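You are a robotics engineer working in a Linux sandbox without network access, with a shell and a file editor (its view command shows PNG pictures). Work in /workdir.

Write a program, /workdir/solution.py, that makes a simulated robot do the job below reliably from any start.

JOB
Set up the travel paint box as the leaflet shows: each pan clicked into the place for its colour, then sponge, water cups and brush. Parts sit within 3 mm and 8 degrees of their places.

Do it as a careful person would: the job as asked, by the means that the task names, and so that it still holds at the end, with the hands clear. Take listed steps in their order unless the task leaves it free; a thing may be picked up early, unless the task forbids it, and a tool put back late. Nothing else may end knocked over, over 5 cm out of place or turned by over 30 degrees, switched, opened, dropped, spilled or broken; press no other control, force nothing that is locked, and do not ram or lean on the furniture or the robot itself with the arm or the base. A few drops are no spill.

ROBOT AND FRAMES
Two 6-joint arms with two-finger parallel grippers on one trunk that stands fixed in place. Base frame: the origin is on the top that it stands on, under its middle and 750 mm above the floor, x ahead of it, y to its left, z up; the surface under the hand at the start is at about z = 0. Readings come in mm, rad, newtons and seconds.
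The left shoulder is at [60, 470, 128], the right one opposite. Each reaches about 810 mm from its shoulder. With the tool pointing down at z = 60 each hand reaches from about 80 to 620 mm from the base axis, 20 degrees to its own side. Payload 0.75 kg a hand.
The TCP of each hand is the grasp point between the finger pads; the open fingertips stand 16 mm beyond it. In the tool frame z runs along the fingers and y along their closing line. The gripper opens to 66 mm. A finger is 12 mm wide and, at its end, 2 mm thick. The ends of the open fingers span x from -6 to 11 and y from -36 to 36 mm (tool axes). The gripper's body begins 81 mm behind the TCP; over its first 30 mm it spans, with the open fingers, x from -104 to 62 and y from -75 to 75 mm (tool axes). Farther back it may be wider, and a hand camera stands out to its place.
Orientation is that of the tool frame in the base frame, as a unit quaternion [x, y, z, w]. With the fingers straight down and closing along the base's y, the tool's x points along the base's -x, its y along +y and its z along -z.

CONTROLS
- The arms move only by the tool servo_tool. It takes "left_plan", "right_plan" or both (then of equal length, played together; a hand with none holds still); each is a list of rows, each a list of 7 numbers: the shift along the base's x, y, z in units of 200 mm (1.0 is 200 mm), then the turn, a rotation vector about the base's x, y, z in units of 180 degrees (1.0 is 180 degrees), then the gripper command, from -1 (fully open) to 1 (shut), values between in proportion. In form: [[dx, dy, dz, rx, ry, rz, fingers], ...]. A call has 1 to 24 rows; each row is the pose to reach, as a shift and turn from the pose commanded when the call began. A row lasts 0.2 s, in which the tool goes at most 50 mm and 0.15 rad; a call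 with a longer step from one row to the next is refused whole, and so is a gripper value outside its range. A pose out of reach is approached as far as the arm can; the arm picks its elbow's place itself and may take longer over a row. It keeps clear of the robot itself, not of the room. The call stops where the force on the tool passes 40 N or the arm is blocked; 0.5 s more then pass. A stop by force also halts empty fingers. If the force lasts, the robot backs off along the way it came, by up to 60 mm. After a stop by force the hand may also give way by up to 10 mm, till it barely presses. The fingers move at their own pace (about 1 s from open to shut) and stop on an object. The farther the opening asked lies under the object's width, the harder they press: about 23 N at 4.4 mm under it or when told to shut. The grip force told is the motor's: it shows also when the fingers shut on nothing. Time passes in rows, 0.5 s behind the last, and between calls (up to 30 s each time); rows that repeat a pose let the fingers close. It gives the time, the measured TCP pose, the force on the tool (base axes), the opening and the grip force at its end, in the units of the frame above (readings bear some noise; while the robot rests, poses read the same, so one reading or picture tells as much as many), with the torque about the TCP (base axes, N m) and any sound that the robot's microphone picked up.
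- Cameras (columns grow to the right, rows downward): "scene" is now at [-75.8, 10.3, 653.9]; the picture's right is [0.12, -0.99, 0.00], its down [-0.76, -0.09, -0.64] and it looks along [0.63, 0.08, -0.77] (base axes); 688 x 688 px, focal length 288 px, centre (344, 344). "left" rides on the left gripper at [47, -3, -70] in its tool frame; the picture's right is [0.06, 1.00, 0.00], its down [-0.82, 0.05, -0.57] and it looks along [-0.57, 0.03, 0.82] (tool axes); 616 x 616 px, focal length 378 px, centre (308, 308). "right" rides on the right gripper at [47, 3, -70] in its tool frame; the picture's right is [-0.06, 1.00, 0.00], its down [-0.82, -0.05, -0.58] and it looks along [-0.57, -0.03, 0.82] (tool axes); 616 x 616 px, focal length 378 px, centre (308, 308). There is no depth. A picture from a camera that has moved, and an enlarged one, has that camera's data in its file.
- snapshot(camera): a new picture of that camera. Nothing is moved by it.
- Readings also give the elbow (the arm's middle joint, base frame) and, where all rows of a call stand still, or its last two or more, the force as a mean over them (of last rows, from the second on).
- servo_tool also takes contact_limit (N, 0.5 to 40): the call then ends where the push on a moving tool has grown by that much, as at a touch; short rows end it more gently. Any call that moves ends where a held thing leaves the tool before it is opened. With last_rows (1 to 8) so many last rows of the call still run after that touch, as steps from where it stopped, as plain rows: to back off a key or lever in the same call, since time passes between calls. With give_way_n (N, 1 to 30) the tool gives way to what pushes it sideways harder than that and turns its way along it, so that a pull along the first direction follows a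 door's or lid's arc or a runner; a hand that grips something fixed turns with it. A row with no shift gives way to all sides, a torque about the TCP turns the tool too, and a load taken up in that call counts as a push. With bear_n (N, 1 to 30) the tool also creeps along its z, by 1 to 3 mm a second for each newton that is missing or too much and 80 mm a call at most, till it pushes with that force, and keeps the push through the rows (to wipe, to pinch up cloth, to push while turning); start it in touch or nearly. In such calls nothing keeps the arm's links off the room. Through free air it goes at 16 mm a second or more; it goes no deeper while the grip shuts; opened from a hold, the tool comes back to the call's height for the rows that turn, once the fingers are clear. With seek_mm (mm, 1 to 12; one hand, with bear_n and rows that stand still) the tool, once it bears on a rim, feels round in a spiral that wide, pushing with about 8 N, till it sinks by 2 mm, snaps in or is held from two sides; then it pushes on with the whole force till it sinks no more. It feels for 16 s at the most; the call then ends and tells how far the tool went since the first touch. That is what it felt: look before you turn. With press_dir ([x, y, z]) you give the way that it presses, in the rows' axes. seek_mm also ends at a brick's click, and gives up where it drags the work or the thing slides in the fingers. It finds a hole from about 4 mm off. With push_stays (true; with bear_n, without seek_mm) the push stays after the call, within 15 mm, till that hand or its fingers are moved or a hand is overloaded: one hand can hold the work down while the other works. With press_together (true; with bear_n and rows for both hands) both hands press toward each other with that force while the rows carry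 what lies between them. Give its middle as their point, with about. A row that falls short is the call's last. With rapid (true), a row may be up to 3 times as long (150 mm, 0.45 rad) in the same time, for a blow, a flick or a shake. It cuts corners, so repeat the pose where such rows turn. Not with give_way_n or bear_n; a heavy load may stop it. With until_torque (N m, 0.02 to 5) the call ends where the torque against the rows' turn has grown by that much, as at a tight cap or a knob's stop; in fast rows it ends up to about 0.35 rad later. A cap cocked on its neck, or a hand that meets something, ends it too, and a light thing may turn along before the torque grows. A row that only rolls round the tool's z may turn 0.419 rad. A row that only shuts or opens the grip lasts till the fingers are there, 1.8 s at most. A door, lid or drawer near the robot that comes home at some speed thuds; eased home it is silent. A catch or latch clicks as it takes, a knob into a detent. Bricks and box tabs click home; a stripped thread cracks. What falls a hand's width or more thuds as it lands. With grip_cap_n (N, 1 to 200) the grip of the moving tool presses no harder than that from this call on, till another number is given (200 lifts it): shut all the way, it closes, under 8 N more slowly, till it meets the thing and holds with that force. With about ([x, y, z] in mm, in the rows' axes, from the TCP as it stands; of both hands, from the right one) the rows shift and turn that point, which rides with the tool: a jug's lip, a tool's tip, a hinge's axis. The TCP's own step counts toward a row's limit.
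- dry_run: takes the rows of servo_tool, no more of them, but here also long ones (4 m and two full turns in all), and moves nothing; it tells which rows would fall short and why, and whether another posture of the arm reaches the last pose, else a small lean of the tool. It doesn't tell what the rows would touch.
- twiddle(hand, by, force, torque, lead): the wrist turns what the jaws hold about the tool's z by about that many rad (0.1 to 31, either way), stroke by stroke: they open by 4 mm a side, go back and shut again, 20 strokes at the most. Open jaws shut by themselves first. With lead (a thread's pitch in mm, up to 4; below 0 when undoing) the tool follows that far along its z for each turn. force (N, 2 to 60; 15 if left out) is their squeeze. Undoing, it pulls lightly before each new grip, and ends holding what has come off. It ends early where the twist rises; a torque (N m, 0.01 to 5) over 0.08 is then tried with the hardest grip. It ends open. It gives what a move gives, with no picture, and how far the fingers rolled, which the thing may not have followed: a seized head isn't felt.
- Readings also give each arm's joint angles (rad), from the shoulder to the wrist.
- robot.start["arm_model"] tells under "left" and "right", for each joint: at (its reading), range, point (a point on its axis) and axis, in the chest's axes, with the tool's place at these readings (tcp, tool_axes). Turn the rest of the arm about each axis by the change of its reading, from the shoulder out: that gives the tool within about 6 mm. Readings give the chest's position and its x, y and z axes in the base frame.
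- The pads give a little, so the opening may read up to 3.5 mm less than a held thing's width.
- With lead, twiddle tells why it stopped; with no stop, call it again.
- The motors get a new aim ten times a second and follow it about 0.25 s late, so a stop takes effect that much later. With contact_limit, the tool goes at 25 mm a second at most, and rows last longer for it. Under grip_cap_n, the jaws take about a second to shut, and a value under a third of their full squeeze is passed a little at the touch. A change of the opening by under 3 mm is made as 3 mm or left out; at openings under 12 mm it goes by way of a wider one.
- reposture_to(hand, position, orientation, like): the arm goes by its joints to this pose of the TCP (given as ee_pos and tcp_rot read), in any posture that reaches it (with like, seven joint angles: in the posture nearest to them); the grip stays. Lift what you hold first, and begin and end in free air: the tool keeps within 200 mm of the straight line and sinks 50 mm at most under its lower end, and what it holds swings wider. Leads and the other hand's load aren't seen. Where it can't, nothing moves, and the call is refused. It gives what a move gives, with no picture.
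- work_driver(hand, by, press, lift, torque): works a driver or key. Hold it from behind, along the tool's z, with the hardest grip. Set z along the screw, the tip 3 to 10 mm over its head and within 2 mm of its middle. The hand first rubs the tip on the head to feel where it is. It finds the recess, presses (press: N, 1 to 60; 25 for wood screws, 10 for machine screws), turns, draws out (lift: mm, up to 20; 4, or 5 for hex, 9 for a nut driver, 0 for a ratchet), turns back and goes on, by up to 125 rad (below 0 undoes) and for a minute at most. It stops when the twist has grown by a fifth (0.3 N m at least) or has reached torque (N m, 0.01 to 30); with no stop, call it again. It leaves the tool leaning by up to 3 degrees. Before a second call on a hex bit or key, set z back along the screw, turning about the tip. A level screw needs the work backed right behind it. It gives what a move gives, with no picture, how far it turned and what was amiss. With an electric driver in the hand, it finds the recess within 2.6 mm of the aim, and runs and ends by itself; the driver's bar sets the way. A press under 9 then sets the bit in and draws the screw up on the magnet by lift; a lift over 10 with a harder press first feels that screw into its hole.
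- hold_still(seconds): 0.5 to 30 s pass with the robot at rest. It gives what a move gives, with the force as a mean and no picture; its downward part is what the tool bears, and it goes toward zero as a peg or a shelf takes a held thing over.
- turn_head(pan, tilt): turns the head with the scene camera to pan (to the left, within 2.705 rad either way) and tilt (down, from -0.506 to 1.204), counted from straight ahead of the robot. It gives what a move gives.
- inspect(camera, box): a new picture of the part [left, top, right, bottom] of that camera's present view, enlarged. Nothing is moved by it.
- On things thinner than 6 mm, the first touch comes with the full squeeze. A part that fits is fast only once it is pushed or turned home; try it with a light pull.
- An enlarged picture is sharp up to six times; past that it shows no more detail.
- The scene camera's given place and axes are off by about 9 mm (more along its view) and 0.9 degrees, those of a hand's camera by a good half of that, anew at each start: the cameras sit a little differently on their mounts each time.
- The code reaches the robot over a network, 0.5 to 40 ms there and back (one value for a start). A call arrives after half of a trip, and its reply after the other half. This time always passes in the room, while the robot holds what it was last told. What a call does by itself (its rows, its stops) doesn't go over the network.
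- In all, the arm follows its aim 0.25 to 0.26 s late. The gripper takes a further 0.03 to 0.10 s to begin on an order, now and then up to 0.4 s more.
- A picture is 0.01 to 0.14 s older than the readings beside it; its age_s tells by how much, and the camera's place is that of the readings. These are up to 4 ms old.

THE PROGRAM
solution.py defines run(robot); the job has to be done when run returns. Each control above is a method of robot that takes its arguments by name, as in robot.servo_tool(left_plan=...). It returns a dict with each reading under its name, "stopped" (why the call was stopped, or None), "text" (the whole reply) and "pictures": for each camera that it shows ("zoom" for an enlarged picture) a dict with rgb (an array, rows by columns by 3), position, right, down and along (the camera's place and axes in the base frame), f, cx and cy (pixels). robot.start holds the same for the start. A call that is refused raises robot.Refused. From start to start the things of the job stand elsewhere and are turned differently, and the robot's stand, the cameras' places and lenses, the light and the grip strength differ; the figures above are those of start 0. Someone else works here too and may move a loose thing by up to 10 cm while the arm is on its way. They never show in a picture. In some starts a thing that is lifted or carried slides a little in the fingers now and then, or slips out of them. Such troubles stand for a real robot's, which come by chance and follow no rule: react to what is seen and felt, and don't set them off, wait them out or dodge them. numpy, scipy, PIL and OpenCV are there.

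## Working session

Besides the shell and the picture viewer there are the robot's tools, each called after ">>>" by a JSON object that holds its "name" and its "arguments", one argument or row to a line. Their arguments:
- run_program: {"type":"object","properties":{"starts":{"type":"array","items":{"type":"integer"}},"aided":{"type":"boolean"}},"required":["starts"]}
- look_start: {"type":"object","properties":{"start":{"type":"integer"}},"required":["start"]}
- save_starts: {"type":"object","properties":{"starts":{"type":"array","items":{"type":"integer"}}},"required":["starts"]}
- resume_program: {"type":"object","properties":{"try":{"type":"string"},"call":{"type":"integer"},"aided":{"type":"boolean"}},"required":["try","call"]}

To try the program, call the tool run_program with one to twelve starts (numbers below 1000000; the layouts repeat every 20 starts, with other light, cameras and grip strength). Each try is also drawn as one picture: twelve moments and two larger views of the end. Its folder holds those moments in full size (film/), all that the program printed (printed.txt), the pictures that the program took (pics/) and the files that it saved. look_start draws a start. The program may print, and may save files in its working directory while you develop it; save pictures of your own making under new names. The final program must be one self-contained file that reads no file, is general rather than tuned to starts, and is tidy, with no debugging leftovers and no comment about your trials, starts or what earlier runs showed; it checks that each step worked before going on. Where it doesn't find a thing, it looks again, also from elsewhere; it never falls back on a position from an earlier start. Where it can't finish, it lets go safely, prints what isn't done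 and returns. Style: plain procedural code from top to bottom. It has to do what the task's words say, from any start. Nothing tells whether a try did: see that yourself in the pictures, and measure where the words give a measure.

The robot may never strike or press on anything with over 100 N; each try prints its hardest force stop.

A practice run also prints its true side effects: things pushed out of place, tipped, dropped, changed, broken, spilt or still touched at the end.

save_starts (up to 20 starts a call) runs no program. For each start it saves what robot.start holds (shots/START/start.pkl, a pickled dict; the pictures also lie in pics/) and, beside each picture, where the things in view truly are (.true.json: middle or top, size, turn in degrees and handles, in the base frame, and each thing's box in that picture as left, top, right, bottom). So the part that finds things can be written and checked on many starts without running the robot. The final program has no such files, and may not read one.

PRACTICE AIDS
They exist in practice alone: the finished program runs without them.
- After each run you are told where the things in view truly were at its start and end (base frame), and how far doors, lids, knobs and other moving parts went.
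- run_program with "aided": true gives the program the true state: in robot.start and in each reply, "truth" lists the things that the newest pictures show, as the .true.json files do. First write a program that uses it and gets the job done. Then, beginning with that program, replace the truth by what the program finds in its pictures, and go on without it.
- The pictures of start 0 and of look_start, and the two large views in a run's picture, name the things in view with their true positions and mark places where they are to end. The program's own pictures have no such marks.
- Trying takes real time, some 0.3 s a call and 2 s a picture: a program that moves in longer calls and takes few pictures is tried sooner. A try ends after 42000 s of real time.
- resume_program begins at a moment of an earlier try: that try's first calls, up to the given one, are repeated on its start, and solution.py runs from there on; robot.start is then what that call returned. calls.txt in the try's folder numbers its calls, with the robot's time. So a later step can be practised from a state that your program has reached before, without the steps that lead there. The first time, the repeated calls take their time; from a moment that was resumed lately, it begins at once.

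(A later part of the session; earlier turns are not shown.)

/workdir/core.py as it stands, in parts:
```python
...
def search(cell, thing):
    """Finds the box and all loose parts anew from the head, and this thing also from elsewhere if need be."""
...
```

View /workdir/runs/022_start105/film.png

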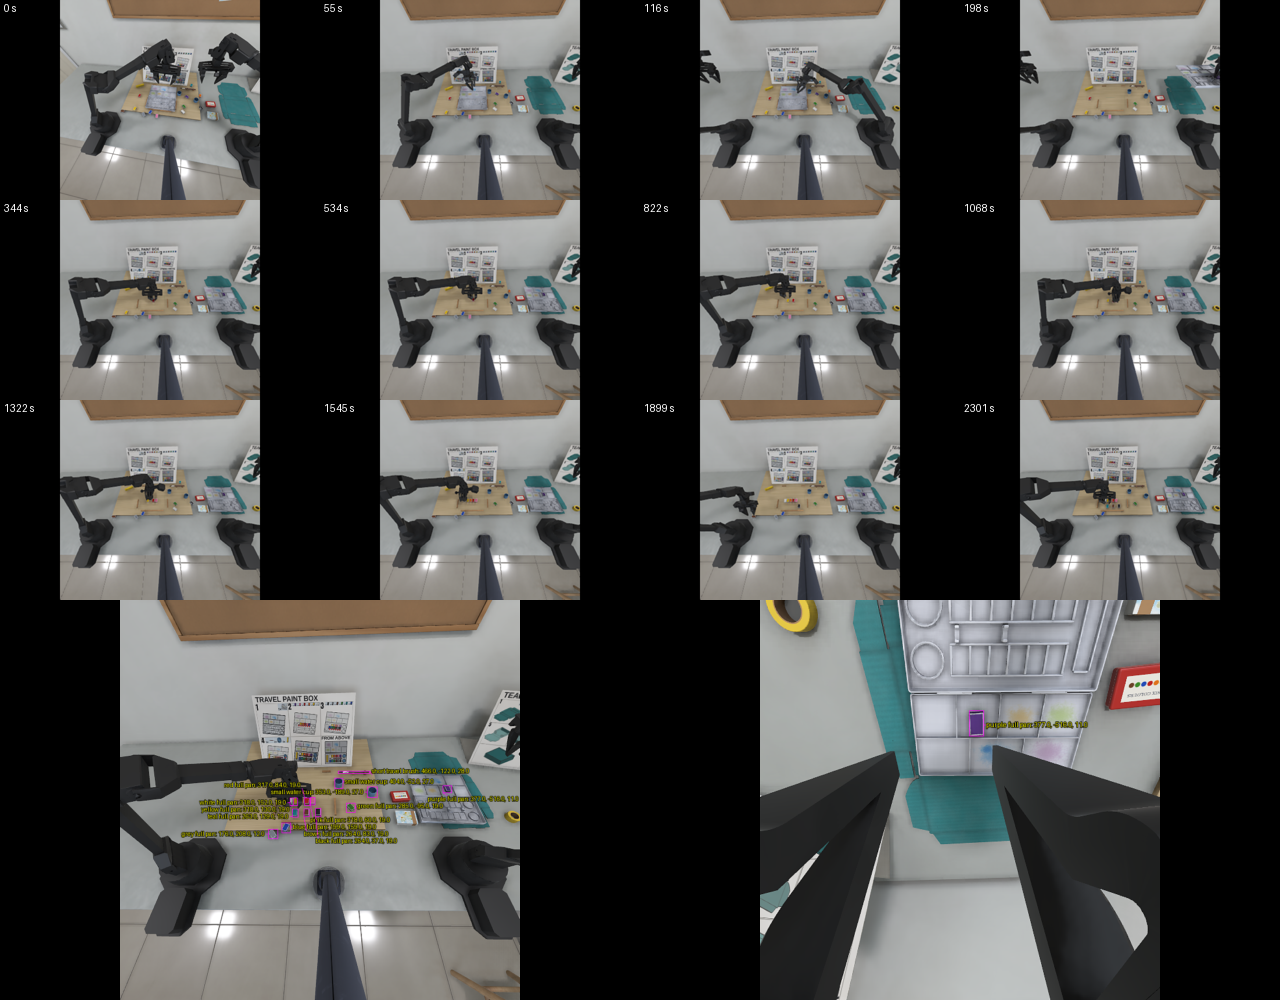

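```bash
cd /workdir && sed -n 24,60p runs/022_start105/trace.txt | cut -c1-330; sed -n 91,118p runs/022_start105/trace.txt | cut -c1-200; cat dev3.py
```

```text
identify pic 31 missing [] cpu 22
  clutter 10 [('purple', [377.0, -121.0, 19.0], 1), ('red', [340.0, 287.0, 19.0], 0), ('yellow', [209.0, 291.0, 19.0], 0), ('pink', [174.0, 106.0, 13.0], 28), ('orange', [413.0, -237.0, 6.0], 1), ('white', [231.0, -89.0, 19.0], 1), ('black', [285.0, -229.0, 15.0], 37), ('brown', [179.0, 388.0, 6.0], 0), ('teal', [516.0, -165.0, 
ready True cpu 38 real 275
 plan purple  cpu 0 call 59 t=122
        travel right True [-1.4 -1.5  0.3 -0.3  0.3 -0. ]
    look pic 32 purple moved [-0.3  0.2 -1.7 -0.3 -0.5  0.4] at [ 376.8 -120.7   17.3] tilt 0 share 0.90 len 216 col 0.07
        gap 32 -> 32.1 0.1
        move True [-0.1  0.6 -0.8 -0.1  0.1  0.1] F [0.5 0.9 1.6] z 37
        gap 0 -> 18.1 15.8
        move True [ 0.3  0.7 -1.1 -0.3 -0.  -0.1] F [ 0.2  0.1 -3. ] z 62
  PICK purple right w19 o32 tilt 10>10 final gap 18.1
        travel right True [-0.9  0.7 -1.   0.3 -0.1  0.3]
    held pic 33 [-1.4 -0.1 -1.5 -0.2  0.1  0.3] share 0.90 len 161 gap 18.1
      box [-0.9 -0.3  1.3  0.4  0.1  0.1] share 0.77 len 673
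        move True [-0.4  0.3 -1.   0.1 -0.2 -0. ] F [0.2 0.9 1.4] z 49
    held pic 34 [-1.4 -0.2 -1.3  0.1  0.3  0.3] share 0.89 len 161 gap 18.1
      box [ 0.  -0.   1.6  0.1  0.2 -0.1] share 0.69 len 509
      stop at -1.5
        move True [-0.1  0.8  0.8  0.1 -0.3 -0. ] F [ 1.   2.1 12.1] z 38
        gap 25 -> 25.5 12.2
      !! call 73 t=175 stopped stopped in row 4 (right hand): the held thing left the tool; the commanded pose is now the measured one heard None
        move False [-2.2 -0.5 31.1 -1.7  1.1 -0. ] F [-0.2  0.  -1.2] z 71
      box None share 0.08 len 761
    look pic 35 purple moved [ 19.7  -2.7  -5.  -56.7  53.9 -81. ] at [334.   34.6  16.7] tilt 70 share 0.70 len 118 col 0.25
 plan purple  cpu 4 call 76 t=177
        travel right True [ 0.1 -0.4 -0.8  0.1  0.2 -0.2]
        travel left True [-0.6 -0.1  0.6 -0.2 -0.2  0. ]
      box None share 0.10 len 906
    look pic 36 purple NOT THERE share 0.09 len 69 col 0.25
  PICK purple FAILED
        travel left True [-0.4  1.   0.1  0.1  0.2 -0.1]
      box None share 0.17 len 1886
identify pic 44 missing ['purple'] cpu 18
  clutter 10 [('red', [340.0, 287.0, 19.0], 0), ('yellow', [209.0, 291.0, 19.0], 0), ('pink', [173.0, 106.0, 13.0], 24), ('orange', [413.0, -237.0, 6.0], 1), ('white', [231.0, -89.0, 19.0], 1), ('black', [285.0, -230.0, 15.0], 37), ('brown', [179.0, 388.0, 6.0], 0), ('teal', [516.0, -165.0, 19.0], 0), ('grey', [174.0, 210.0, 13.
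      seated? purple False [-1.2 -0.2 -0.2 -0.1 -0.6  0.4] share 0.01 len 147 col 0.85
        travel left True [-1.4 -1.1 -0.3 -0.1  0.1  0.2]
identify pic 45 missing ['purple'] cpu 1
== INSTALL purple False cpu 66 real 566
 plan red  cpu 0 call 121 t=317
        travel right True [-0.9  0.9  2.2  0.2 -0.3  0.4]
        travel left True [-0.  -0.5  1.1 -0.  -0.2  0.1]
    look pic 60 red moved [ 1.2 -1.5  0.2  0.2  0.3  0.1] at [340.8 285.8  19.1] tilt 0 share 0.94 len 215 col 0.24
        gap 32 -> 32.1 0.1
        move True [-1.5 -0.8 -0.1 -0.3  0.1  0.2] F [1.1 0.5 1.6] z 36
        gap 0 -> 18.1 15.5
        move True [ 0.3 -1.   0.4  0.  -0.2  0.1] F [ 0.9 -1.  -2.7] z 61
  PICK red left w19 o32 tilt 0>0 final gap 18.1
        travel left True [ 0.4  0.7  0.2  0.1 -0.4  0. ]
    held pic 61 [-0.8  0.1  1.3 -0.2  0.6 -0.2] share 0.92 len 162 gap 18.1
      box None share 0.05 len 888
        move True [-0.1  0.6 -1.8  0.2  0.   0.1] F [ 0.9 -0.4  1.3] z 49
    held pic 62 [-0.8  0.1  1.3 -0.3  0.6 -0.2] share 0.93 len 162 gap 18.1
      box None share 0.06 len 651
      stop at -1.5
        move True [-0.7 -0.3  0.2  0.2 -0.1  0. ] F [ 0.3 -0.4  1.2] z 37
        gap 25 -> 25.1 0.1
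        move True [-0.3 -0.5 -1.1  0.1  0.   0. ] F [ 0.1 -0.2 -1.5] z 72
      box None share 0.07 len 905
    look pic 63 red moved [-0.6 -0.2 -0.6 -0.1  0.2 -0.1] at [313.5  82.2  19.1] tilt 0 share 0.94 len 214 col 0.16
        travel left True [-0.6 -0.3  0.4 -0.5  0.1  0.1]
      box None share 0.16 len 742
    look pic 64 red moved [ 0.4 -0.1 -0.2  0.1 -0.1 -0. ] at [313.9  82.   18.9] tilt 0 share 0.94 len 215 col 0.15
  CLICK red False
 plan red  cpu 0 call 138 t=352
        travel left True [-0.4  0.2  0.4 -0.1 -0.2  0. ]
from dev2 import *
np.set_printoptions(linewidth=200,suppress=True,precision=2)
_c={}
def runlog(d):
    if d not in _c:
        L=pickle.load(open(d+'/log.pkl','rb')); fs=sorted(glob.glob(d+'/pics/*.png'),key=lambda f:(int(os.path.basename(f).split('_')[0]),f))
        fs=[f for f in fs[3:]]; P=[l for l in L if l['control']=='picture']
        _c[d]=(L,P,fs)
    return _c[d]
def pic(d,n):
    L,P,fs=runlog(d); l=[l for l in P if l['n']==n][0]
    if len(fs)!=len(P): print('count mismatch',len(fs),len(P))
    p=loadpic(fs[n-3]); v=make_view(p,l['T'] if l['T'] is not None else camera_pose(p)); v['white']=l['white']
    if l['tool'] is not None: v['solids']=[moved_solid(l['tool'],s) for s in finger_solids(l['gap'])]
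    cell=dict(box=l['boxpose'],things=l['things'],clutter=[])
    return v,cell,l
def headview(d,last):
    L,P,fs=runlog(d); by={l['n']:l for l in P}; ns=[last]
    while ns[0]-1 in by and by[ns[0]-1]['camera']=='scene' and by[ns[0]-1]['box'] is not None and tuple(by[ns[0]-1]['box'][1::-1])<tuple(by[ns[0]]['box'][1::-1]): ns.insert(0,ns[0]-1)
    v,cell,l=pic(d,ns[0]); ys=sorted({by[n]['box'][1] for n in ns})
    v['rgb']=np.vstack([np.hstack([pic(d,n)[0]['rgb'] for n in ns if by[n]['box'][1]==y]) for y in ys])
    return v,pic(d,last)[1],ns
def bareview(d):
    L,P,fs=runlog(d); first=[l['n'] for l in P if l['camera']!='scene'][0]; v=headview(d,first-1)[0]
    c=pickle.load(open(d+'/cell.pkl','rb')); v['T']=c['head']['T']; v['white']=c['head']['white']; return v
def thing(cell,name): return [t for t in cell['things'] if t['name']==name][0]
def D(A,B): return difference(A,B)*[1,1,1,57.3,57.3,57.3]
if __name__=='__main__':
    import sys
    d=glob.glob('runs/'+sys.argv[1]+'*')[0]
    show([np.uint8(pic(d,int(n))[0]['rgb']) for n in sys.argv[2:]],3,None if len(sys.argv)<6 else 500)
```

```bash
cd /workdir && export OMP_NUM_THREADS=1 OPENBLAS_NUM_THREADS=1; timeout 100 python dev3.py 022_start105 33 34 35; python - <<'E'
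import pickle,numpy as np
np.set_printoptions(linewidth=200,suppress=True,precision=2)
L=pickle.load(open('runs/022_start105/log.pkl','rb'))
for i in range(66,77):
    l=L[i]
    if l['control']=='picture': print(i+1,'pic',l['n']); continue
    print(i+1,l['control'],'t',l['time'],l['right_ee_pos'],'F',l['right_wrist_force'],'T',l['right_torque'],'gap',l['right_finger_gap'],l['right_finger_force'],l.get('stopped'),l.get('heard'))
    a=l['args']
    if 'right_plan' in a: print('     rows',len(a['right_plan']),np.array(a['right_plan'][-1])*[200,200,200,180,180,180,1],{k:v for k,v in a.items() if k!='right_plan'})
print(L[72]['text'])
E
```

```text
67 servo_tool t 168.3 [314.7, 49.7, 71.2] F [0.5, 0.6, 1.4] T [-0.09, 0.07, -0.03] gap 18.1 16.2 None None
     rows 20 [-71.75 154.71 -16.58   0.84   5.87 -51.65   1.  ] {}
68 pic 33
69 servo_tool t 170.4 [313.2, 49.3, 50.3] F [0.2, 0.9, 1.4] T [-0.07, 0.07, 0.0] gap 18.1 15.8 None None
     rows 7 [ -1.82  -0.03 -20.83   0.1    0.06   0.29   1.  ] {}
70 pic 34
71 servo_tool t 172.5 [313.3, 49.8, 41.3] F [1.0, 2.1, 12.1] T [-0.19, 0.14, -0.06] gap 18.1 15.7 None None
     rows 7 [ -0.13   0.09 -10.62  -0.01  -0.11  -0.02   1.  ] {}
72 servo_tool t 173.4 [313.0, 48.9, 38.2] F [-0.8, -1.5, 4.0] T [0.04, 0.12, -0.02] gap 25.5 12.2 None None
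     rows 1 [ 0.   -0.    0.    0.   -0.    0.    0.24] {}
73 servo_tool t 175.3 [311.1, 49.4, 58.9] F [-0.7, -1.6, -1.5] T [0.0, -0.04, 0.0] gap 25.1 31.5 stopped in row 4 (right hand): the held thing left the tool; the commanded pose is now the measured one None
     rows 8 [-0.46  3.48 63.18  2.56 -0.85  0.3   0.24] {}
74 servo_tool t 176.4 [311.4, 48.7, 110.3] F [-2.6, -5.8, -4.0] T [0.01, -0.01, 0.02] gap 25.1 31.6 None None
     rows 3 [ 0.    0.   55.    0.    0.    0.    0.24] {}
75 reposture_to t 177.2 [311.0, 48.1, 104.0] F [-0.2, 0.0, -1.2] T [-0.07, 0.04, 0.0] gap 25.1 31.6 None None
76 pic 35
77 servo_tool t 187.4 [310.1, -539.5, 282.5] F [-2.9, 1.2, -4.2] T [-0.12, -0.04, -0.04] gap 25.1 31.2 None None
     rows 23 [   0.98 -588.52  176.8    -2.09    6.17    0.48    0.24] {}
time: 175.3
left_ee_pos: [301.2, 536.1, 280.3]
left_tcp_rot: [-0.028, 0.999, -0.026, 0.002]
left_wrist_force: [0.3, 0.0, 1.6]
left_torque: [-0.01, -0.01, -0.04]
left_finger_gap: 65.9
left_finger_force: 0.1
left_joint angles: [-0.309, -0.34, 0.0, 1.747, 0.052, 1.745, -0.244]
left_elbow: [18.0, 456.8, 430.9]
right_ee_pos: [311.1, 49.4, 58.9]
right_tcp_rot: [-0.001, 0.996, 0.018, 0.089]
right_wrist_force: [-0.7, -1.6, -1.5]
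right_torque: [0.0, -0.04, 0.0]
right_finger_gap: 25.1
right_finger_force: 31.5
right_joint angles: [1.171, 0.808, 0.0, 0.885, -0.152, 1.347, 1.196]
right_elbow: [159.9, -231.9, 292.0]
right joints allow a turn about the tool's z of: [1.745, -4.189]
chest position: [-0.0, -0.0, 127.9]
chest axes: [[1.0, 0.0, 0.0], [0.0, 1.0, 0.0], [0.0, 0.0, 1.0]]
head pan, tilt: [0.002, 0.998]
stopped in row 4 (right hand): the held thing left the tool; the commanded pose is now the measured one
```

View /tmp/v.png

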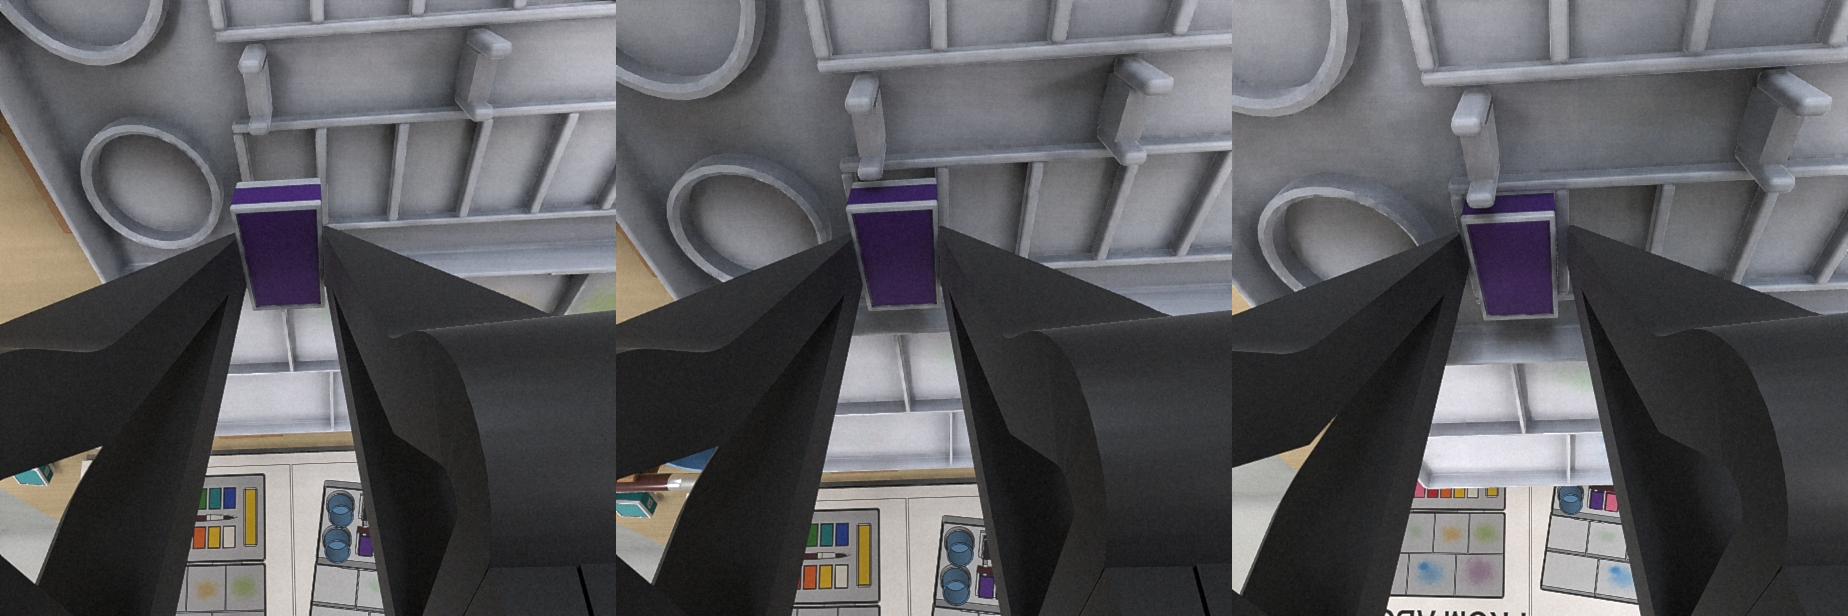

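```bash
cd /workdir && export OMP_NUM_THREADS=1 OPENBLAS_NUM_THREADS=1; cat > t_rel.py <<'E'
import pickle,numpy as np,glob,sys
np.set_printoptions(linewidth=200,suppress=True,precision=1)
rows=[]
for d in sorted(sum([glob.glob('runs/%s_*'%r) for r in sys.argv[1:]],[])):
    try: L=[l for l in pickle.load(open(d+'/log.pkl','rb')) if l['control']=='servo_tool']
    except Exception: continue
    for a,b,c in zip(L,L[1:],L[2:]):
        for h in('left','right'):
            p=b['args'].get(h+'_plan')
            if p and len(p)==1 and p[0][6]<0.99 and a['args'].get(h+'_plan') and a['args'][h+'_plan'][-1][6]==1.0:
                rows.append((d[5:],b['time'],a[h+'_finger_gap'],33*(1-p[0][6]),b[h+'_finger_gap'],b[h+'_finger_force'],c[h+'_finger_force'],a[h+'_wrist_force'][2],b[h+'_wrist_force'][2],b[h+'_ee_pos'][2]-a[h+'_ee_pos'][2]))
A=np.array([r[1:] for r in rows]); print(len(A))
print('Fz before pct',np.percentile(A[:,6],[5,25,50,75,90,95,99,100]))
print('sink pct',np.percentile(A[:,8],[0,1,5,10,25,50,75,100]))
print('finger force after opening pct',np.percentile(A[:,4],[50,90,95,99,100]))
for r in rows:
    if r[5]>1.0 or r[6]>1.0 or r[9]<-2.0: print(r[0],np.array(r[1:]))
k=A[:,6]>3; print('slope',np.polyfit(A[k,6],A[k,8],1))
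E
timeout 200 python t_rel.py 020 021 022 | cut -c1-150 | grep -v start105 | head -70
```

```text
706
Fz before pct [ 1.6  5.9  8.4 10.5 12.5 13.3 15.1 17.9]
sink pct [-6.5 -4.9 -3.7 -3.2 -2.4 -1.4 -0.1  1. ]
finger force after opening pct [ 0.1  0.2  0.4  1.  12.2]
020_start60 [179.9  18.2  25.   25.3   0.    0.   13.2   1.   -3.5]
020_start60 [337.2  29.2  36.   36.1   0.1   0.    9.7   2.1  -2.9]
020_start60 [569.   18.2  25.   25.1   0.    0.   13.1   1.1  -2.8]
020_start60 [645.9  18.4  25.   25.3   0.    0.    5.3   1.5  -2.9]
020_start60 [764.9  29.2  36.   36.1   0.2   0.   13.5   1.3  -3.2]
020_start60 [950.2  33.4  40.   40.2   0.    0.    8.5   0.8  -2.4]
020_start60 [972.6  33.4  40.   40.2   0.    0.1   6.3   1.8  -3.4]
020_start61 [199.   29.   36.   36.3   0.5   0.1  13.    2.1  -2.3]
020_start61 [235.2  29.3  36.   36.3   0.1   0.2   7.    1.2  -2.1]
020_start61 [306.1  11.2  18.   18.3   0.1   0.1  17.9   2.1  -2.5]
020_start61 [369.7  29.   36.   36.3   0.5   0.   15.6   1.6  -3.1]
020_start61 [414.3  29.   36.   36.1   0.1   0.    7.4   1.4  -2.4]
020_start61 [648.2  29.3  36.   36.3   0.1   0.1   9.8   2.1  -2.1]
020_start61 [806.1  32.6  40.   39.6   0.    0.1   7.   -0.6  -4.2]
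020_start61 [905.8   7.9  14.5  14.1   0.    0.    7.3   1.2  -4.4]
020_start62 [177.1  18.   25.   25.6   2.8   0.1   5.6   3.   -3.5]
020_start62 [306.1  29.2  36.   36.    0.    0.1   8.4   1.2  -3.8]
020_start62 [351.8  18.   25.   25.2   0.1   0.1   9.9   2.7  -2.9]
020_start62 [430.7  29.2  36.   36.    0.2   0.1   9.9   2.2  -2.3]
020_start62 [476.6  18.   25.   25.2   0.    0.1   6.6   2.2  -2.4]
020_start62 [556.4  11.2  18.   18.    0.    0.1  10.1   1.9  -2.9]
020_start62 [599.   29.2  36.   36.    0.1   0.    8.5   1.9  -2.6]
020_start62 [707.3  29.2  36.   36.    0.1   0.1  12.    1.1  -3.7]
020_start62 [792.9  29.2  36.   36.    0.2   0.1   4.3   2.5  -2.3]
020_start62 [873.1  11.6  22.   21.6   0.6   0.1   9.7   2.8  -3. ]
020_start62 [921.7  33.6  40.   39.6   0.1   0.1   5.8   1.   -2.2]
020_start63 [185.2  11.2  18.   18.2   0.    0.1  12.3   1.1  -2.9]
020_start63 [248.9  18.2  25.   25.    0.1   0.1   6.1   0.6  -3. ]
020_start63 [322.8  29.1  36.   36.2   0.1   0.    9.7   2.7  -2.3]
020_start63 [363.9  29.1  36.   36.2   0.1   0.    8.9   1.8  -3.7]
020_start63 [403.7  29.1  36.   36.2   0.1   0.    9.6   2.7  -3.9]
020_start63 [504.6  29.1  36.   36.2   0.2   0.1  11.2   0.1  -3.8]
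020_start63 [544.2  18.2  25.   25.    0.1   0.1   9.6   2.   -2.8]
020_start63 [590.2  18.2  25.   25.    0.1   0.1  10.9   3.6  -2.5]
020_start63 [762.6  29.1  36.   36.2   0.1   0.1  12.6   1.7  -2.9]
020_start63 [826.7  32.6  40.   39.7   0.    0.   10.3   1.1  -2.4]
020_start63 [857.5  32.6  40.   39.4   0.1   0.1   8.8   1.2  -2.4]
020_start65 [178.3  18.1  25.   25.1   0.    0.1   9.    2.4  -2.8]
020_start65 [283.7  29.1  36.   36.2   0.    0.   10.5   2.   -2.6]
020_start65 [336.4  29.3  36.   36.3   0.    0.    6.2   1.2  -2.4]
020_start65 [372.1  29.1  36.   36.2   0.    0.1   5.6   4.5  -6.5]
020_start65 [604.2  29.1  36.   36.2   0.4   0.2   6.9   1.1  -5.8]
020_start65 [718.2  29.1  36.   36.2   0.2   0.    8.7   1.6  -2.1]
020_start65 [919.7  32.5  40.   39.5   0.1   0.    7.6   0.7  -3.1]
020_start78 [408.9  29.1  36.   36.1   0.    0.1   5.7   1.6  -2.6]
020_start78 [604.5  18.1  25.   25.1   0.1   0.    8.5   2.1  -2.6]
020_start80 [559.3  18.5  25.   25.4   0.2   0.1   4.7   2.3  -3. ]
020_start80 [636.   29.   36.   36.    0.1   0.1  10.5   2.4  -2.3]
020_start80 [804.   29.   36.   36.    0.    0.1  11.2  11.4  -2.1]
020_start80 [923.6  29.   36.   36.3   0.4   0.   12.2   2.6  -2.1]
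020_start80 [981.8  12.5  22.   22.1   0.1   0.1  14.4  12.6  -2.9]
020_start80 [1137.2   33.7   40.    40.6    0.1    0.1    9.9    1.4   -3.1]
020_start98 [255.8  18.2  25.   25.2   0.7   0.    6.9   1.6  -2.2]
020_start98 [636.7  18.2  25.   25.2   0.2   0.    9.7   2.6  -3.4]
021_start100 [486.9  18.4  25.   25.4   0.1   0.1   4.6   1.2  -2.5]
021_start100 [516.   29.2  36.   36.2   0.1   0.1  12.7   1.4  -3.3]
021_start100 [560.9  29.2  36.   36.2   0.    0.   10.6   2.1  -2.1]
021_start100 [728.4  29.2  36.   36.2   0.8   0.1   6.6   1.4  -2.6]
021_start100 [939.3  32.4  40.   39.4   0.    0.2   7.3   1.4  -4.5]
021_start100 [962.7  33.2  40.   40.2   0.1   0.1   5.4   0.7  -2.3]
021_start64 [945.3  33.4  40.   40.4   0.1   0.    7.8   1.4  -2.6]
021_start64 [996.7   8.   14.5  15.    0.    0.1   5.5  -0.2  -2.6]
021_start66 [551.2  18.2  25.   25.2   0.1   0.1   7.6   0.9  -2.9]
021_start66 [628.2  18.2  25.   25.2   0.3   0.    9.4   2.1  -4.7]
021_start66 [726.3  29.1  36.   36.1   0.    0.    5.9   1.   -3.3]
021_start66 [1171.6   33.4   40.    40.4    0.1    0.     6.9   -0.1   -3.8]
```

```bash
cd /workdir && awk '/plan sponge/{f=1} f{print} /INSTALL sponge/{c++} /INSTALL back/{exit}' runs/022_start117/trace.txt | grep -v "seated? [a-z]* True" | cut -c1-170 | head -60; grep "seated? sponge" runs/022_start117/trace.txt
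```

```text
 plan sponge  cpu 0 call 382 t=803
        travel left True [-0.6  1.5 -1.9 -0.1  0.2  0. ]
    look pic 106 sponge moved [  1.2  -1.4   0.3   2.3  -0.7 179.9] at [353.5 374.6  23.8] tilt 0 share 0.89 len 172 col 0.09
        gap 29 -> 28.7 0.0
        move True [-0.4 -0.5  1.1 -0.1  0.1  0.1] F [0.6 0.8 1.3] z 41
        gap 0 -> 12.2 7.2
        move True [-0.   0.7  0.1 -0.  -0.   0. ] F [-0.2 -0.2 -2.1] z 66
  PICK sponge left w16 o29 tilt 0>0 final gap 11.9
        travel left True [-0.1 -0.9 -1.   0.1 -0.1  0.1]
    held pic 107 [ 0.1  0.  -2.7  0.  -0.2 -0.1] share 0.95 len 116 gap 11.9
      box [ 0.7 -1.2 -0.2 -0.5 -0.5  0.2] share 0.80 len 1591
        move True [-0.6  0.5 -0.2  0.5  0.3  0.1] F [-0.5 -0.5  1.8] z 53
    held pic 108 [ 1.3 -0.1 -4.9  0.2  1.9  0. ] share 0.92 len 116 gap 11.9
      box [-0.2  0.   0.1 -0.5 -0.3 -0.1] share 0.75 len 1159
      stop at 0.5
        move True [ 0.8 -1.5  3.6 -0.5 -0.3  0. ] F [0.2 0.9 8.6] z 39
        gap 22 -> 21.8 0.1
        move True [-0.1  0.1 -0.4  0.4  0.  -0. ] F [-0.7  0.3 -2. ] z 75
      box [ 0.4 -0.2 -0.2 -0.5 -0.6  0.1] share 0.80 len 1614
    look pic 109 sponge SEATED
== INSTALL sponge True cpu 1 real 972
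        travel left True [ 0.2  0.5 -1.2 -0.1 -0.1 -0.2]
      box [-0.8  1.4 -0.3  0.2 -0.1 -0.2] share 0.74 len 3096
      seated? pink False [-1.4 -0.2  2.1  0.8  0.3  0.2] share 0.91 len 166 col 0.03
== CHECK clicks 12 loose 3
 plan back cup  cpu 0 call 400 t=836
        travel right True [-0.7  0.3 -1.1  0.1  0.  -0.3]
    look pic 111 back cup moved [ -1.8   1.1   1.    0.2   0.  120. ] at [ 377.5 -124.1   27.9] tilt 0 share 0.90 len 223 col 0.13
        gap 47 -> 47.2 0.1
        move True [-0.6  0.3 -0.5 -0.   0.1  0.4] F [0.5 0.5 2.6] z 46
        gap 0 -> 32.3 9.4
        move True [ 0.2  1.3  0.3 -0.1 -0.1  0. ] F [-0.4  0.7 -2. ] z 71
  PICK back cup right w34 o47 tilt 10>10 final gap 32.3
        travel right True [-0.6 -1.1 -3.4 -0.3  0.1  0. ]
    held pic 112 [-2.2 -0.  -2.4 -0.  -0.3  0. ] share 0.87 len 172 gap 32.3
      box [-0.5  0.5  0.1 -0.  -0.2  0.1] share 0.80 len 970
        move True [ 0.3 -0.9 -0.2  0.2  0.2 -0.1] F [0.6 0.3 1.7] z 56
    held pic 113 [-2.2 -0.  -2.4 -0.  -0.3  0. ] share 0.89 len 172 gap 32.3
      box [ 0.2  0.1  0.3  0.1 -0.3 -0.4] share 0.81 len 676
      stop at -1.5
        move True [ 1.   0.1  2.2  0.3 -0.1 -0.1] F [-0.1 -0.1  5.1] z 43
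        gap 40 -> 39.6 0.0
        move True [-0.   1.6 -0.4 -0.2 -0.   0.2] F [ 0.9  0.6 -1.5] z 81
      box [-0.2 -0.4  0.2 -0.1 -0.2  0.2] share 0.83 len 1193
      seated? back cup True [ 0.6  0.4  0.2 -0.1  0.2 -0. ] share 0.94 len 179 col 0.20
    look pic 114 back cup SEATED
== INSTALL back cup True cpu 1 real 998
      seated? sponge True [-0.2  0.2  2.1 -0.6 -3.9 -0.1] share 0.80 len 147 col 0.10
      seated? sponge True [ 0.3  0.3 -0.4 -3.1  0.1  1.5] share 0.79 len 179 col 0.08
      seated? sponge True [ 0.2  0.4 -0.5 -2.9  0.4  1.6] share 0.78 len 179 col 0.09
      seated? sponge True [ 0.4  0.3  0.2 -2.5  1.   1.8] share 0.76 len 182 col 0.09
```

```bash
cd /workdir && grep -n "green\|CHECK" runs/022_start116/trace.txt | grep -v clutter | cut -c1-170 | head -60
```

```text
349: plan green  cpu 0 call 280 t=592
351:    look pic 82 green moved [ -0.2   0.7   1.    0.7   0.2 179.8] at [ 404.6 -181.9   19.8] tilt 0 share 0.96 len 240 col 0.12
356:  PICK green right w30 o43 tilt 0>0 final gap 29.2
373:      seated? green True [ 0.2  0.2  1.2 -0.9 -0.1 -0.1] share 0.90 len 210 col 0.18
374:    look pic 86 green SEATED
377:      seated? green True [ 0.2  0.1  1.4 -0.6 -1.  -0.3] share 0.88 len 174 col 0.21
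378:    look pic 87 green SEATED
383:  CLICK green True
384:== INSTALL green True cpu 2 real 751
429:      seated? green True [-1.1 -0.   1.8 -0.   0.5 -0. ] share 0.92 len 192 col 0.08
431:== CHECK clicks 12 loose 4
466:      seated? green False [-1.5  0.   2.5 -0.1  0.5  0. ] share 0.93 len 192 col 0.07
469:== CHECK clicks 12 loose 4
545:== CHECK clicks 12 loose 2
585:== CHECK clicks 12 loose 1
588:      seated? green True [ 0.1 -0.1 -0.3  0.2  0.  -0.1] share 0.74 len 208 col 0.22
589:    look pic 116 green SEATED
590:== INSTALL green True cpu 0 real 933
603:      seated? green False [-1.6  0.   2.7  0.2  0.7 -0.2] share 0.93 len 192 col 0.08
609:== CHECK clicks 12 loose 1
612:      seated? green True [ 0.1 -0.1 -0.3  0.2 -0.2  0.1] share 0.75 len 208 col 0.17
613:    look pic 118 green SEATED
614:== INSTALL green True cpu 0 real 942
627:      seated? green False [-1.6  0.   2.7  0.2  0.7 -0.2] share 0.93 len 192 col 0.09
633:== CHECK clicks 12 loose 1
```

```bash
cd /workdir && export OMP_NUM_THREADS=1 OPENBLAS_NUM_THREADS=1; timeout 100 python dev3.py 022_start117 107 108 109; ls runs/022_start117/film | tail -4; for d in runs/021_* runs/022_*; do echo -n "$d: "; awk '/PICK sponge.*final/{f=1} f&&/stop at/{s=$3; getline; printf "stop %s %s | ", s, substr($0,18,70)} f&&/seated\? sponge/{print substr($0,22,60); exit}' $d/trace.txt; done
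```

```text
08_496s.png
09_617s.png
10_846s.png
11_941s.png
runs/021_start100: stop 0.0  [-0.3 -1.   1.8 -0.3 -0.2  0.2] F [-0.6  1.   7.4] z 38 | True [ 0.6 -0.1  0.8  0.6 -0.4 -0.1] share 0.93 len 156 col 
runs/021_start64: stop 1.0  [-0.2 -0.3  1.  -0.3 -0.3  0. ] F [0.4 0.1 7. ] z 39 | True [ 0.3 -0.8 -0.8 -0.4 -0.3  0. ] share 0.95 len 161 col 
runs/021_start66: stop -1.5  [ 0.9 -0.2  1.2 -0.2  0.1 -0.1] F [ 0.1 -1.   7.5] z 40 | True [ 0.9 -0.3 -1.   0.  -0.7  0.1] share 0.95 len 165 col 
runs/021_start67: stop 0.0  [ 0.3  0.1  1.6 -0.2 -0.4  0. ] F [ 0.  -0.2  7.8] z 39 | False [-0.1  0.3  2.3  0.7 -0.3  0.1] share 0.94 len 177 col
runs/021_start68: stop 0.5  [-0.2  0.8  1.9  0.2 -0.   0.2] F [0.5 1.5 4.2] z 37 | True [-0.4 -0.1 -0.6 -0.4 -0.5  0.2] share 0.94 len 174 col 
runs/021_start69: stop 0.5  [ 0.2 -0.9  1.8 -0.2 -0.1  0. ] F [ 0.  -1.   2.7] z 39 | True [ 0.8 -0.   1.4  0.4 -0.8 -0.1] share 0.95 len 160 col 
runs/021_start70: stop 0.0  [-0.  -0.6  1.4 -0.2 -0.   0. ] F [-0.1  0.1  6.1] z 38 | True [ 0.6 -0.5 -0.6  0.2 -0.9 -0. ] share 0.94 len 172 col 
runs/021_start71: stop -1.5  [ 0.6 -0.4  2.3 -0.4 -0.1 -0.1] F [-2.   1.1  9.2] z 40 | True [ 0.7 -0.5 -0.7  0.1 -0.3  0. ] share 0.94 len 159 col 
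runs/021_start72: stop 0.0  [-0.5 -0.1  1.8  0.1  0.1  0. ] F [0.6 0.  8.5] z 39 | True [-0.5 -0.4 -0.7 -0.8 -1.   0.3] share 0.94 len 175 col 
runs/021_start73: stop -1.5  [ 0.7 -0.8  2.2 -0.3 -0.2 -0. ] F [-0.2 -1.   7.1] z 39 | True [ 0.6 -0.6 -0.1  0.1  0.4 -0. ] share 0.95 len 156 col 
runs/021_start74: stop -1.5  [ 0.6 -0.1  0.7  0.  -0.1  0. ] F [ 2.  -0.5  6.4] z 39 | True [ 0.5 -0.1 -0.6 -1.1 -0.7  0.1] share 0.95 len 173 col 
runs/021_start85: stop -0.5  [ 0.4 -0.4  0.8 -0.3 -0.   0.2] F [ 1.3 -0.3  5.5] z 39 | True [ 0.   0.   0.6 -0.4 -1.3 -0.2] share 0.94 len 98 col 0
runs/022_start101: stop -1.5  [ 0.4  0.2  1.9 -0.1 -0.2 -0.1] F [-0.7  0.1  7.5] z 39 | True [ 0.7 -0.4 -0.7  0.2 -0.3  0.1] share 0.93 len 156 col 
runs/022_start102: stop -0.5  [-0.4 -1.1  2.6 -0.2 -0.1  0.1] F [-1.2  0.2  7.8] z 39 | True [ 0.9 -0.6 -1.4  0.3 -1.  -0. ] share 0.94 len 160 col 
runs/022_start103: stop 0.5  [ 0.7 -1.2  3.7 -0.1 -0.4  0.1] F [-1.3  1.4  7.8] z 39 | stop 1.5  [ 0.6 -0.8  2.8 -0.2  0.  -0. ] F [-1.6  0.2  7.2] z 39 | stop 2.0  [ 0.5 -0.4  1.   0.2  0.  -0.2] F [0.4 0.4 2. ] z 39 | True [ 0.3 -0.8  0.2 -0.  -0.5 -0. ] share 0.95 len 112 col 
runs/022_start105: runs/022_start108: stop -1.5  [ 0.6 -0.   1.2  0.2 -0.1  0. ] F [ 1.9 -1.3  5.6] z 41 | True [ 0.3  0.7  0.3 -1.  -1.1  0.4] share 0.89 len 112 col 
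runs/022_start111: stop 0.0  [ 0.6 -1.   1.1 -0.3 -0.2  0.1] F [ 0.4 -1.5  7.2] z 39 | True [ 0.8 -0.7 -1.4  0.5 -1.2 -0. ] share 0.93 len 161 col 
runs/022_start115: stop 1.0  [ 0.3 -0.6  0.9 -0.2 -0.3  0. ] F [0.3 0.1 6.8] z 39 | True [ 0.5 -0.8 -0.3 -0.2  0.7  0.1] share 0.95 len 161 col 
runs/022_start116: stop -1.0  [-0.3 -0.9  2.1 -0.2 -0.2  0.1] F [-0.5  0.3  7.2] z 39 | False [-0.8  0.1  2.3 -0.4 -1.4 -0.2] share 0.90 len 171 col
runs/022_start117: stop 0.5  [ 0.8 -1.5  3.6 -0.5 -0.3  0. ] F [0.2 0.9 8.6] z 39 | True [-0.2  0.2  2.1 -0.6 -3.9 -0.1] share 0.80 len 147 col 
runs/022_start118: stop -1.0  [ 0.5 -0.2  2.1 -0.  -0.1 -0.3] F [0.6 0.5 8.9] z 39 | True [ 0.2  0.3  2.   0.7 -0.3 -0.2] share 0.94 len 174 col 
runs/022_start119: stop -1.0  [ 0.6  0.1  3.  -0.1 -0.1 -0.4] F [ 1.3 -0.9  6.5] z 37 | True [ 0.2 -0.1 -1.  -0.1  0.1 -0.2] share 0.92 len 175 col 
runs/022_start120: stop -0.5  [-0.4 -0.6  2.3 -0.3 -0.2 -0.2] F [-1.2  0.4  9. ] z 39 | True [-0.1 -0.3  0.5  0.4 -0.3 -0.1] share 0.95 len 158 col 
```

View /tmp/v.png

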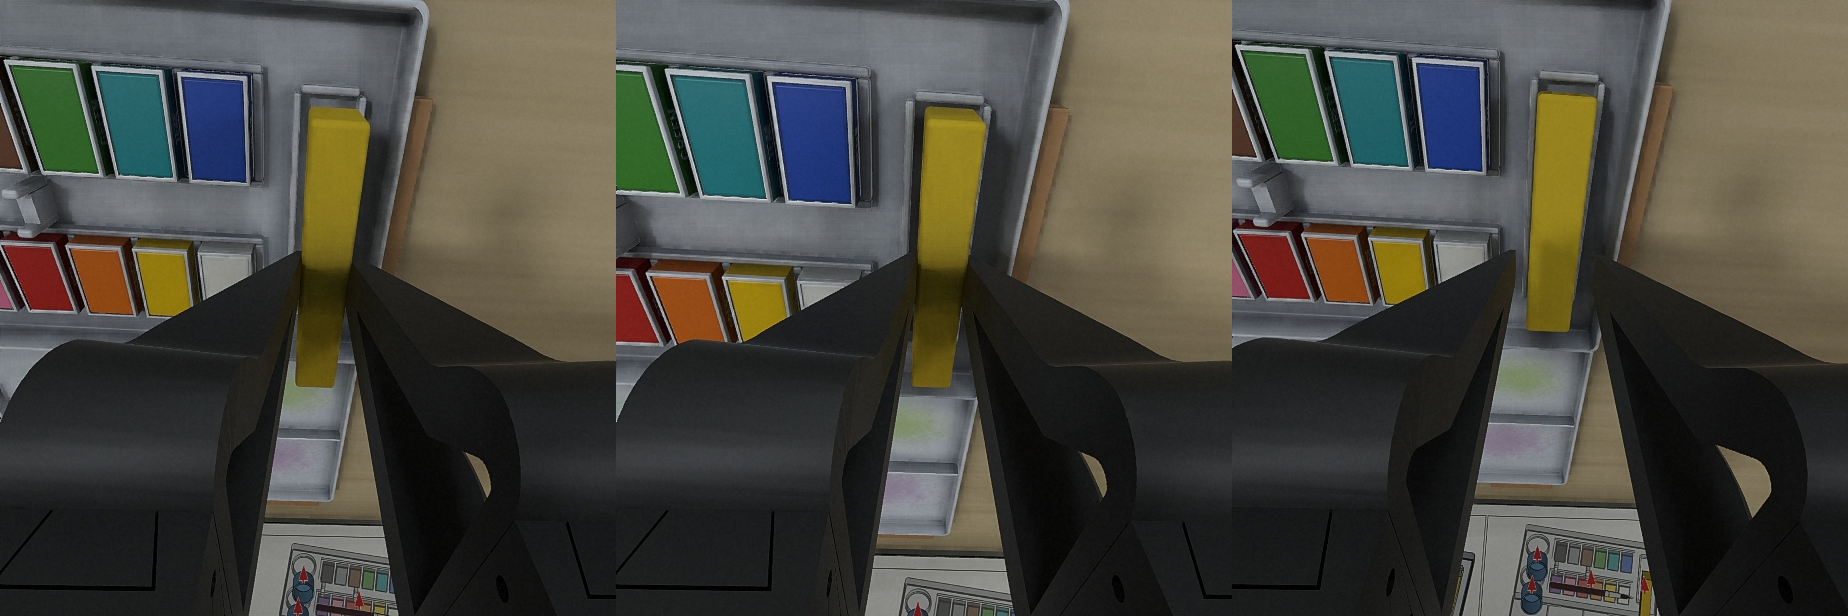

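```bash
cd /workdir && cat > t_tol.py <<'E'
import glob,re,sys,numpy as np,collections
np.set_printoptions(linewidth=200,suppress=True,precision=1)
S=collections.defaultdict(list)
for d in sorted(sum([glob.glob('runs/%s_*'%r) for r in sys.argv[1:]],[])):
    if d.endswith('105'): continue
    T=open(d+'/trace.txt').read().split('\n')
    for i,l in enumerate(T):
        m=re.search(r'seated\? (.*) (True|False) \[(.*)\] share (\S+) len (\S+)',l)
        if not m: continue
        kind=m[1] if m[1] in('sponge','brush') else 'cup' if 'cup' in m[1] else 'pan'
        nxt=next(x for x in T[i+1:]+['=='] if 'look pic' in x or x.startswith('==') or 'travel' in x)
        S[kind,'hand' if 'look pic' in nxt else 'head'].append((d[5:],m[1],np.array(m[3].split(),float),float(m[4]),float(m[5])))
for k,v in sorted(S.items()):
    E=np.array([x[2] for x in v]); p=np.linalg.norm(E[:,:3],axis=1); a=np.linalg.norm(E[:,3:],axis=1); sh=np.array([x[3] for x in v])
    print(k,len(v),'pos',np.percentile(p,[50,90,99,100]),'ang',np.percentile(a,[50,90,99,100]),'share%',100*np.percentile(sh,[0,1,10,50]))
    for i in np.argsort(-a)[:6 if k[0]!='pan' else 3]: print('     ',*v[i])
E
python t_tol.py 021 022
```

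```text
('brush', 'hand') 32 pos [0.9 2.5 4.4 5. ] ang [0.7 1.  1.1 1.1] share% [30.  31.2 65.1 73. ]
      021_start67 brush [-0.  -2.1  0.   1.1 -0.   0.2] 0.76 247.0
      022_start119 brush [ 0.6 -1.5  0.   1.   0.  -0.5] 0.72 241.0
      021_start73 brush [-0.7 -0.6  0.   1.  -0.  -0.1] 0.69 238.0
      021_start66 brush [ 0.2  2.5  0.   1.  -0.  -0. ] 0.65 234.0
      022_start101 brush [-0.2 -0.1  0.   1.   0.  -0. ] 0.77 261.0
      022_start116 brush [-0.5  0.1 -0.   0.9  0.  -0.4] 0.82 260.0
('brush', 'head') 26 pos [0.6 1.4 1.9 1.9] ang [0.7 1.  1.  1. ] share% [51.  52.2 58.  67.5]
      022_start101 brush [0.  0.6 0.  0.8 0.  0.6] 0.73 304.0
      021_start68 brush [-0.   1.3 -0.   0.9  0.   0.4] 0.64 302.0
      021_start74 brush [ 0.4  0.7 -0.   0.9 -0.   0.4] 0.72 302.0
      022_start116 brush [-0.2  0.5 -0.   0.9  0.   0.3] 0.69 302.0
      022_start120 brush [ 0.8 -0.3 -0.   0.9  0.   0.3] 0.72 302.0
      022_start118 brush [-0.4 -0.2 -0.   0.8  0.   0.4] 0.68 302.0
('cup', 'hand') 46 pos [0.6 1.  1.1 1.2] ang [0.4 0.7 0.9 0.9] share% [87.  87.5 89.  92. ]
      021_start72 back cup [ 0.9  0.6 -0.4 -0.1  0.9 -0. ] 0.91 176.0
      022_start108 back cup [ 0.2 -0.2 -0.2  0.   0.9 -0. ] 0.91 177.0
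      021_start74 back cup [ 0.5 -0.  -0.1 -0.1  0.8 -0. ] 0.92 180.0
      022_start111 front cup [ 0.5  0.2 -0.8  0.2 -0.7  0. ] 0.9 180.0
      022_start119 front cup [ 0.2  0.2 -0.   0.2  0.7 -0. ] 0.93 183.0
      021_start66 front cup [ 0.3  0.4 -0.2 -0.   0.7 -0. ] 0.9 180.0
('cup', 'head') 98 pos [0.6 1.3 1.4 1.4] ang [0.4 0.5 0.6 0.7] share% [88. 88. 91. 93.]
      022_start115 back cup [-0.3  0.2  0.8  0.3  0.6 -0. ] 0.92 172.0
      022_start115 front cup [-0.9  0.2  1.   0.4  0.5 -0. ] 0.91 172.0
      022_start118 back cup [-0.2  0.2  0.9  0.4  0.5 -0. ] 0.93 172.0
      022_start102 front cup [-0.3 -0.8  1.  -0.1  0.6  0. ] 0.88 172.0
      022_start111 front cup [-0.2 -0.   1.1  0.5  0.3 -0. ] 0.91 172.0
      022_start115 back cup [-0.2  0.2  0.8  0.3  0.5 -0. ] 0.93 172.0
('pan', 'hand') 588 pos [1.1 1.5 1.8 2.6] ang [1.  1.6 7.8 9.3] share% [64.  69.7 85.  92. ]
      021_start69 purple [-1.2  0.2  1.2  0.1  9.3  0.1] 0.89 214.0
      022_start119 black [ 2.1 -0.3  1.5 -0.3 -9.2 -0.1] 0.89 208.0
      021_start69 purple [-1.1 -0.2  1.5  0.2  9.1  0.5] 0.86 210.0
('pan', 'head') 1147 pos [0.6 1.5 2.4 3.1] ang [1.3 2.8 4.1 5.1] share% [65. 70. 79. 87.]
      022_start101 purple [ 0.3  0.3 -0.7  2.   4.7  0.6] 0.76 163.0
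      022_start120 pink [-0.3  0.1 -0.   1.5  4.7  0.9] 0.72 162.0
      021_start69 purple [ 0.3  0.  -0.7 -0.6  4.4 -0.7] 0.74 161.0
('sponge', 'hand') 24 pos [1.  2.1 2.4 2.4] ang [0.8 1.5 3.4 3.9] share% [80.  82.1 89.3 94. ]
      022_start117 sponge [-0.2  0.2  2.1 -0.6 -3.9 -0.1] 0.8 147.0
      021_start67 sponge [ 0.3 -0.5  0.6 -1.6 -0.5  0.2] 0.89 171.0
      022_start108 sponge [ 0.3  0.7  0.3 -1.  -1.1  0.4] 0.89 112.0
      022_start116 sponge [-0.8  0.1  2.3 -0.4 -1.4 -0.2] 0.9 171.0
      021_start85 sponge [ 0.   0.   0.6 -0.4 -1.3 -0.2] 0.94 98.0
      021_start72 sponge [-0.5 -0.4 -0.7 -0.8 -1.   0.3] 0.94 175.0
('sponge', 'head') 72 pos [1.1 1.9 2.7 2.7] ang [3.2 3.7 4.  4.1] share% [76.  76.  80.1 90. ]
      022_start115 sponge [ 0.3 -0.9  0.1 -4.1 -0.2 -0.2] 0.88 182.0
      021_start70 sponge [ 0.7 -0.8 -0.5 -4.  -0.2 -0.3] 0.9 177.0
      022_start115 sponge [ 0.3 -0.8  0.3 -4.   0.  -0.2] 0.88 195.0
      022_start115 sponge [ 0.1 -1.   0.6 -4.   0.1 -0.1] 0.89 184.0
      021_start64 sponge [ 0.6 -0.7 -0.6 -3.8 -0.4 -0.2] 0.9 177.0
      021_start70 sponge [ 0.7 -0.7 -0.6 -3.8 -0.  -0.3] 0.9 177.0
```

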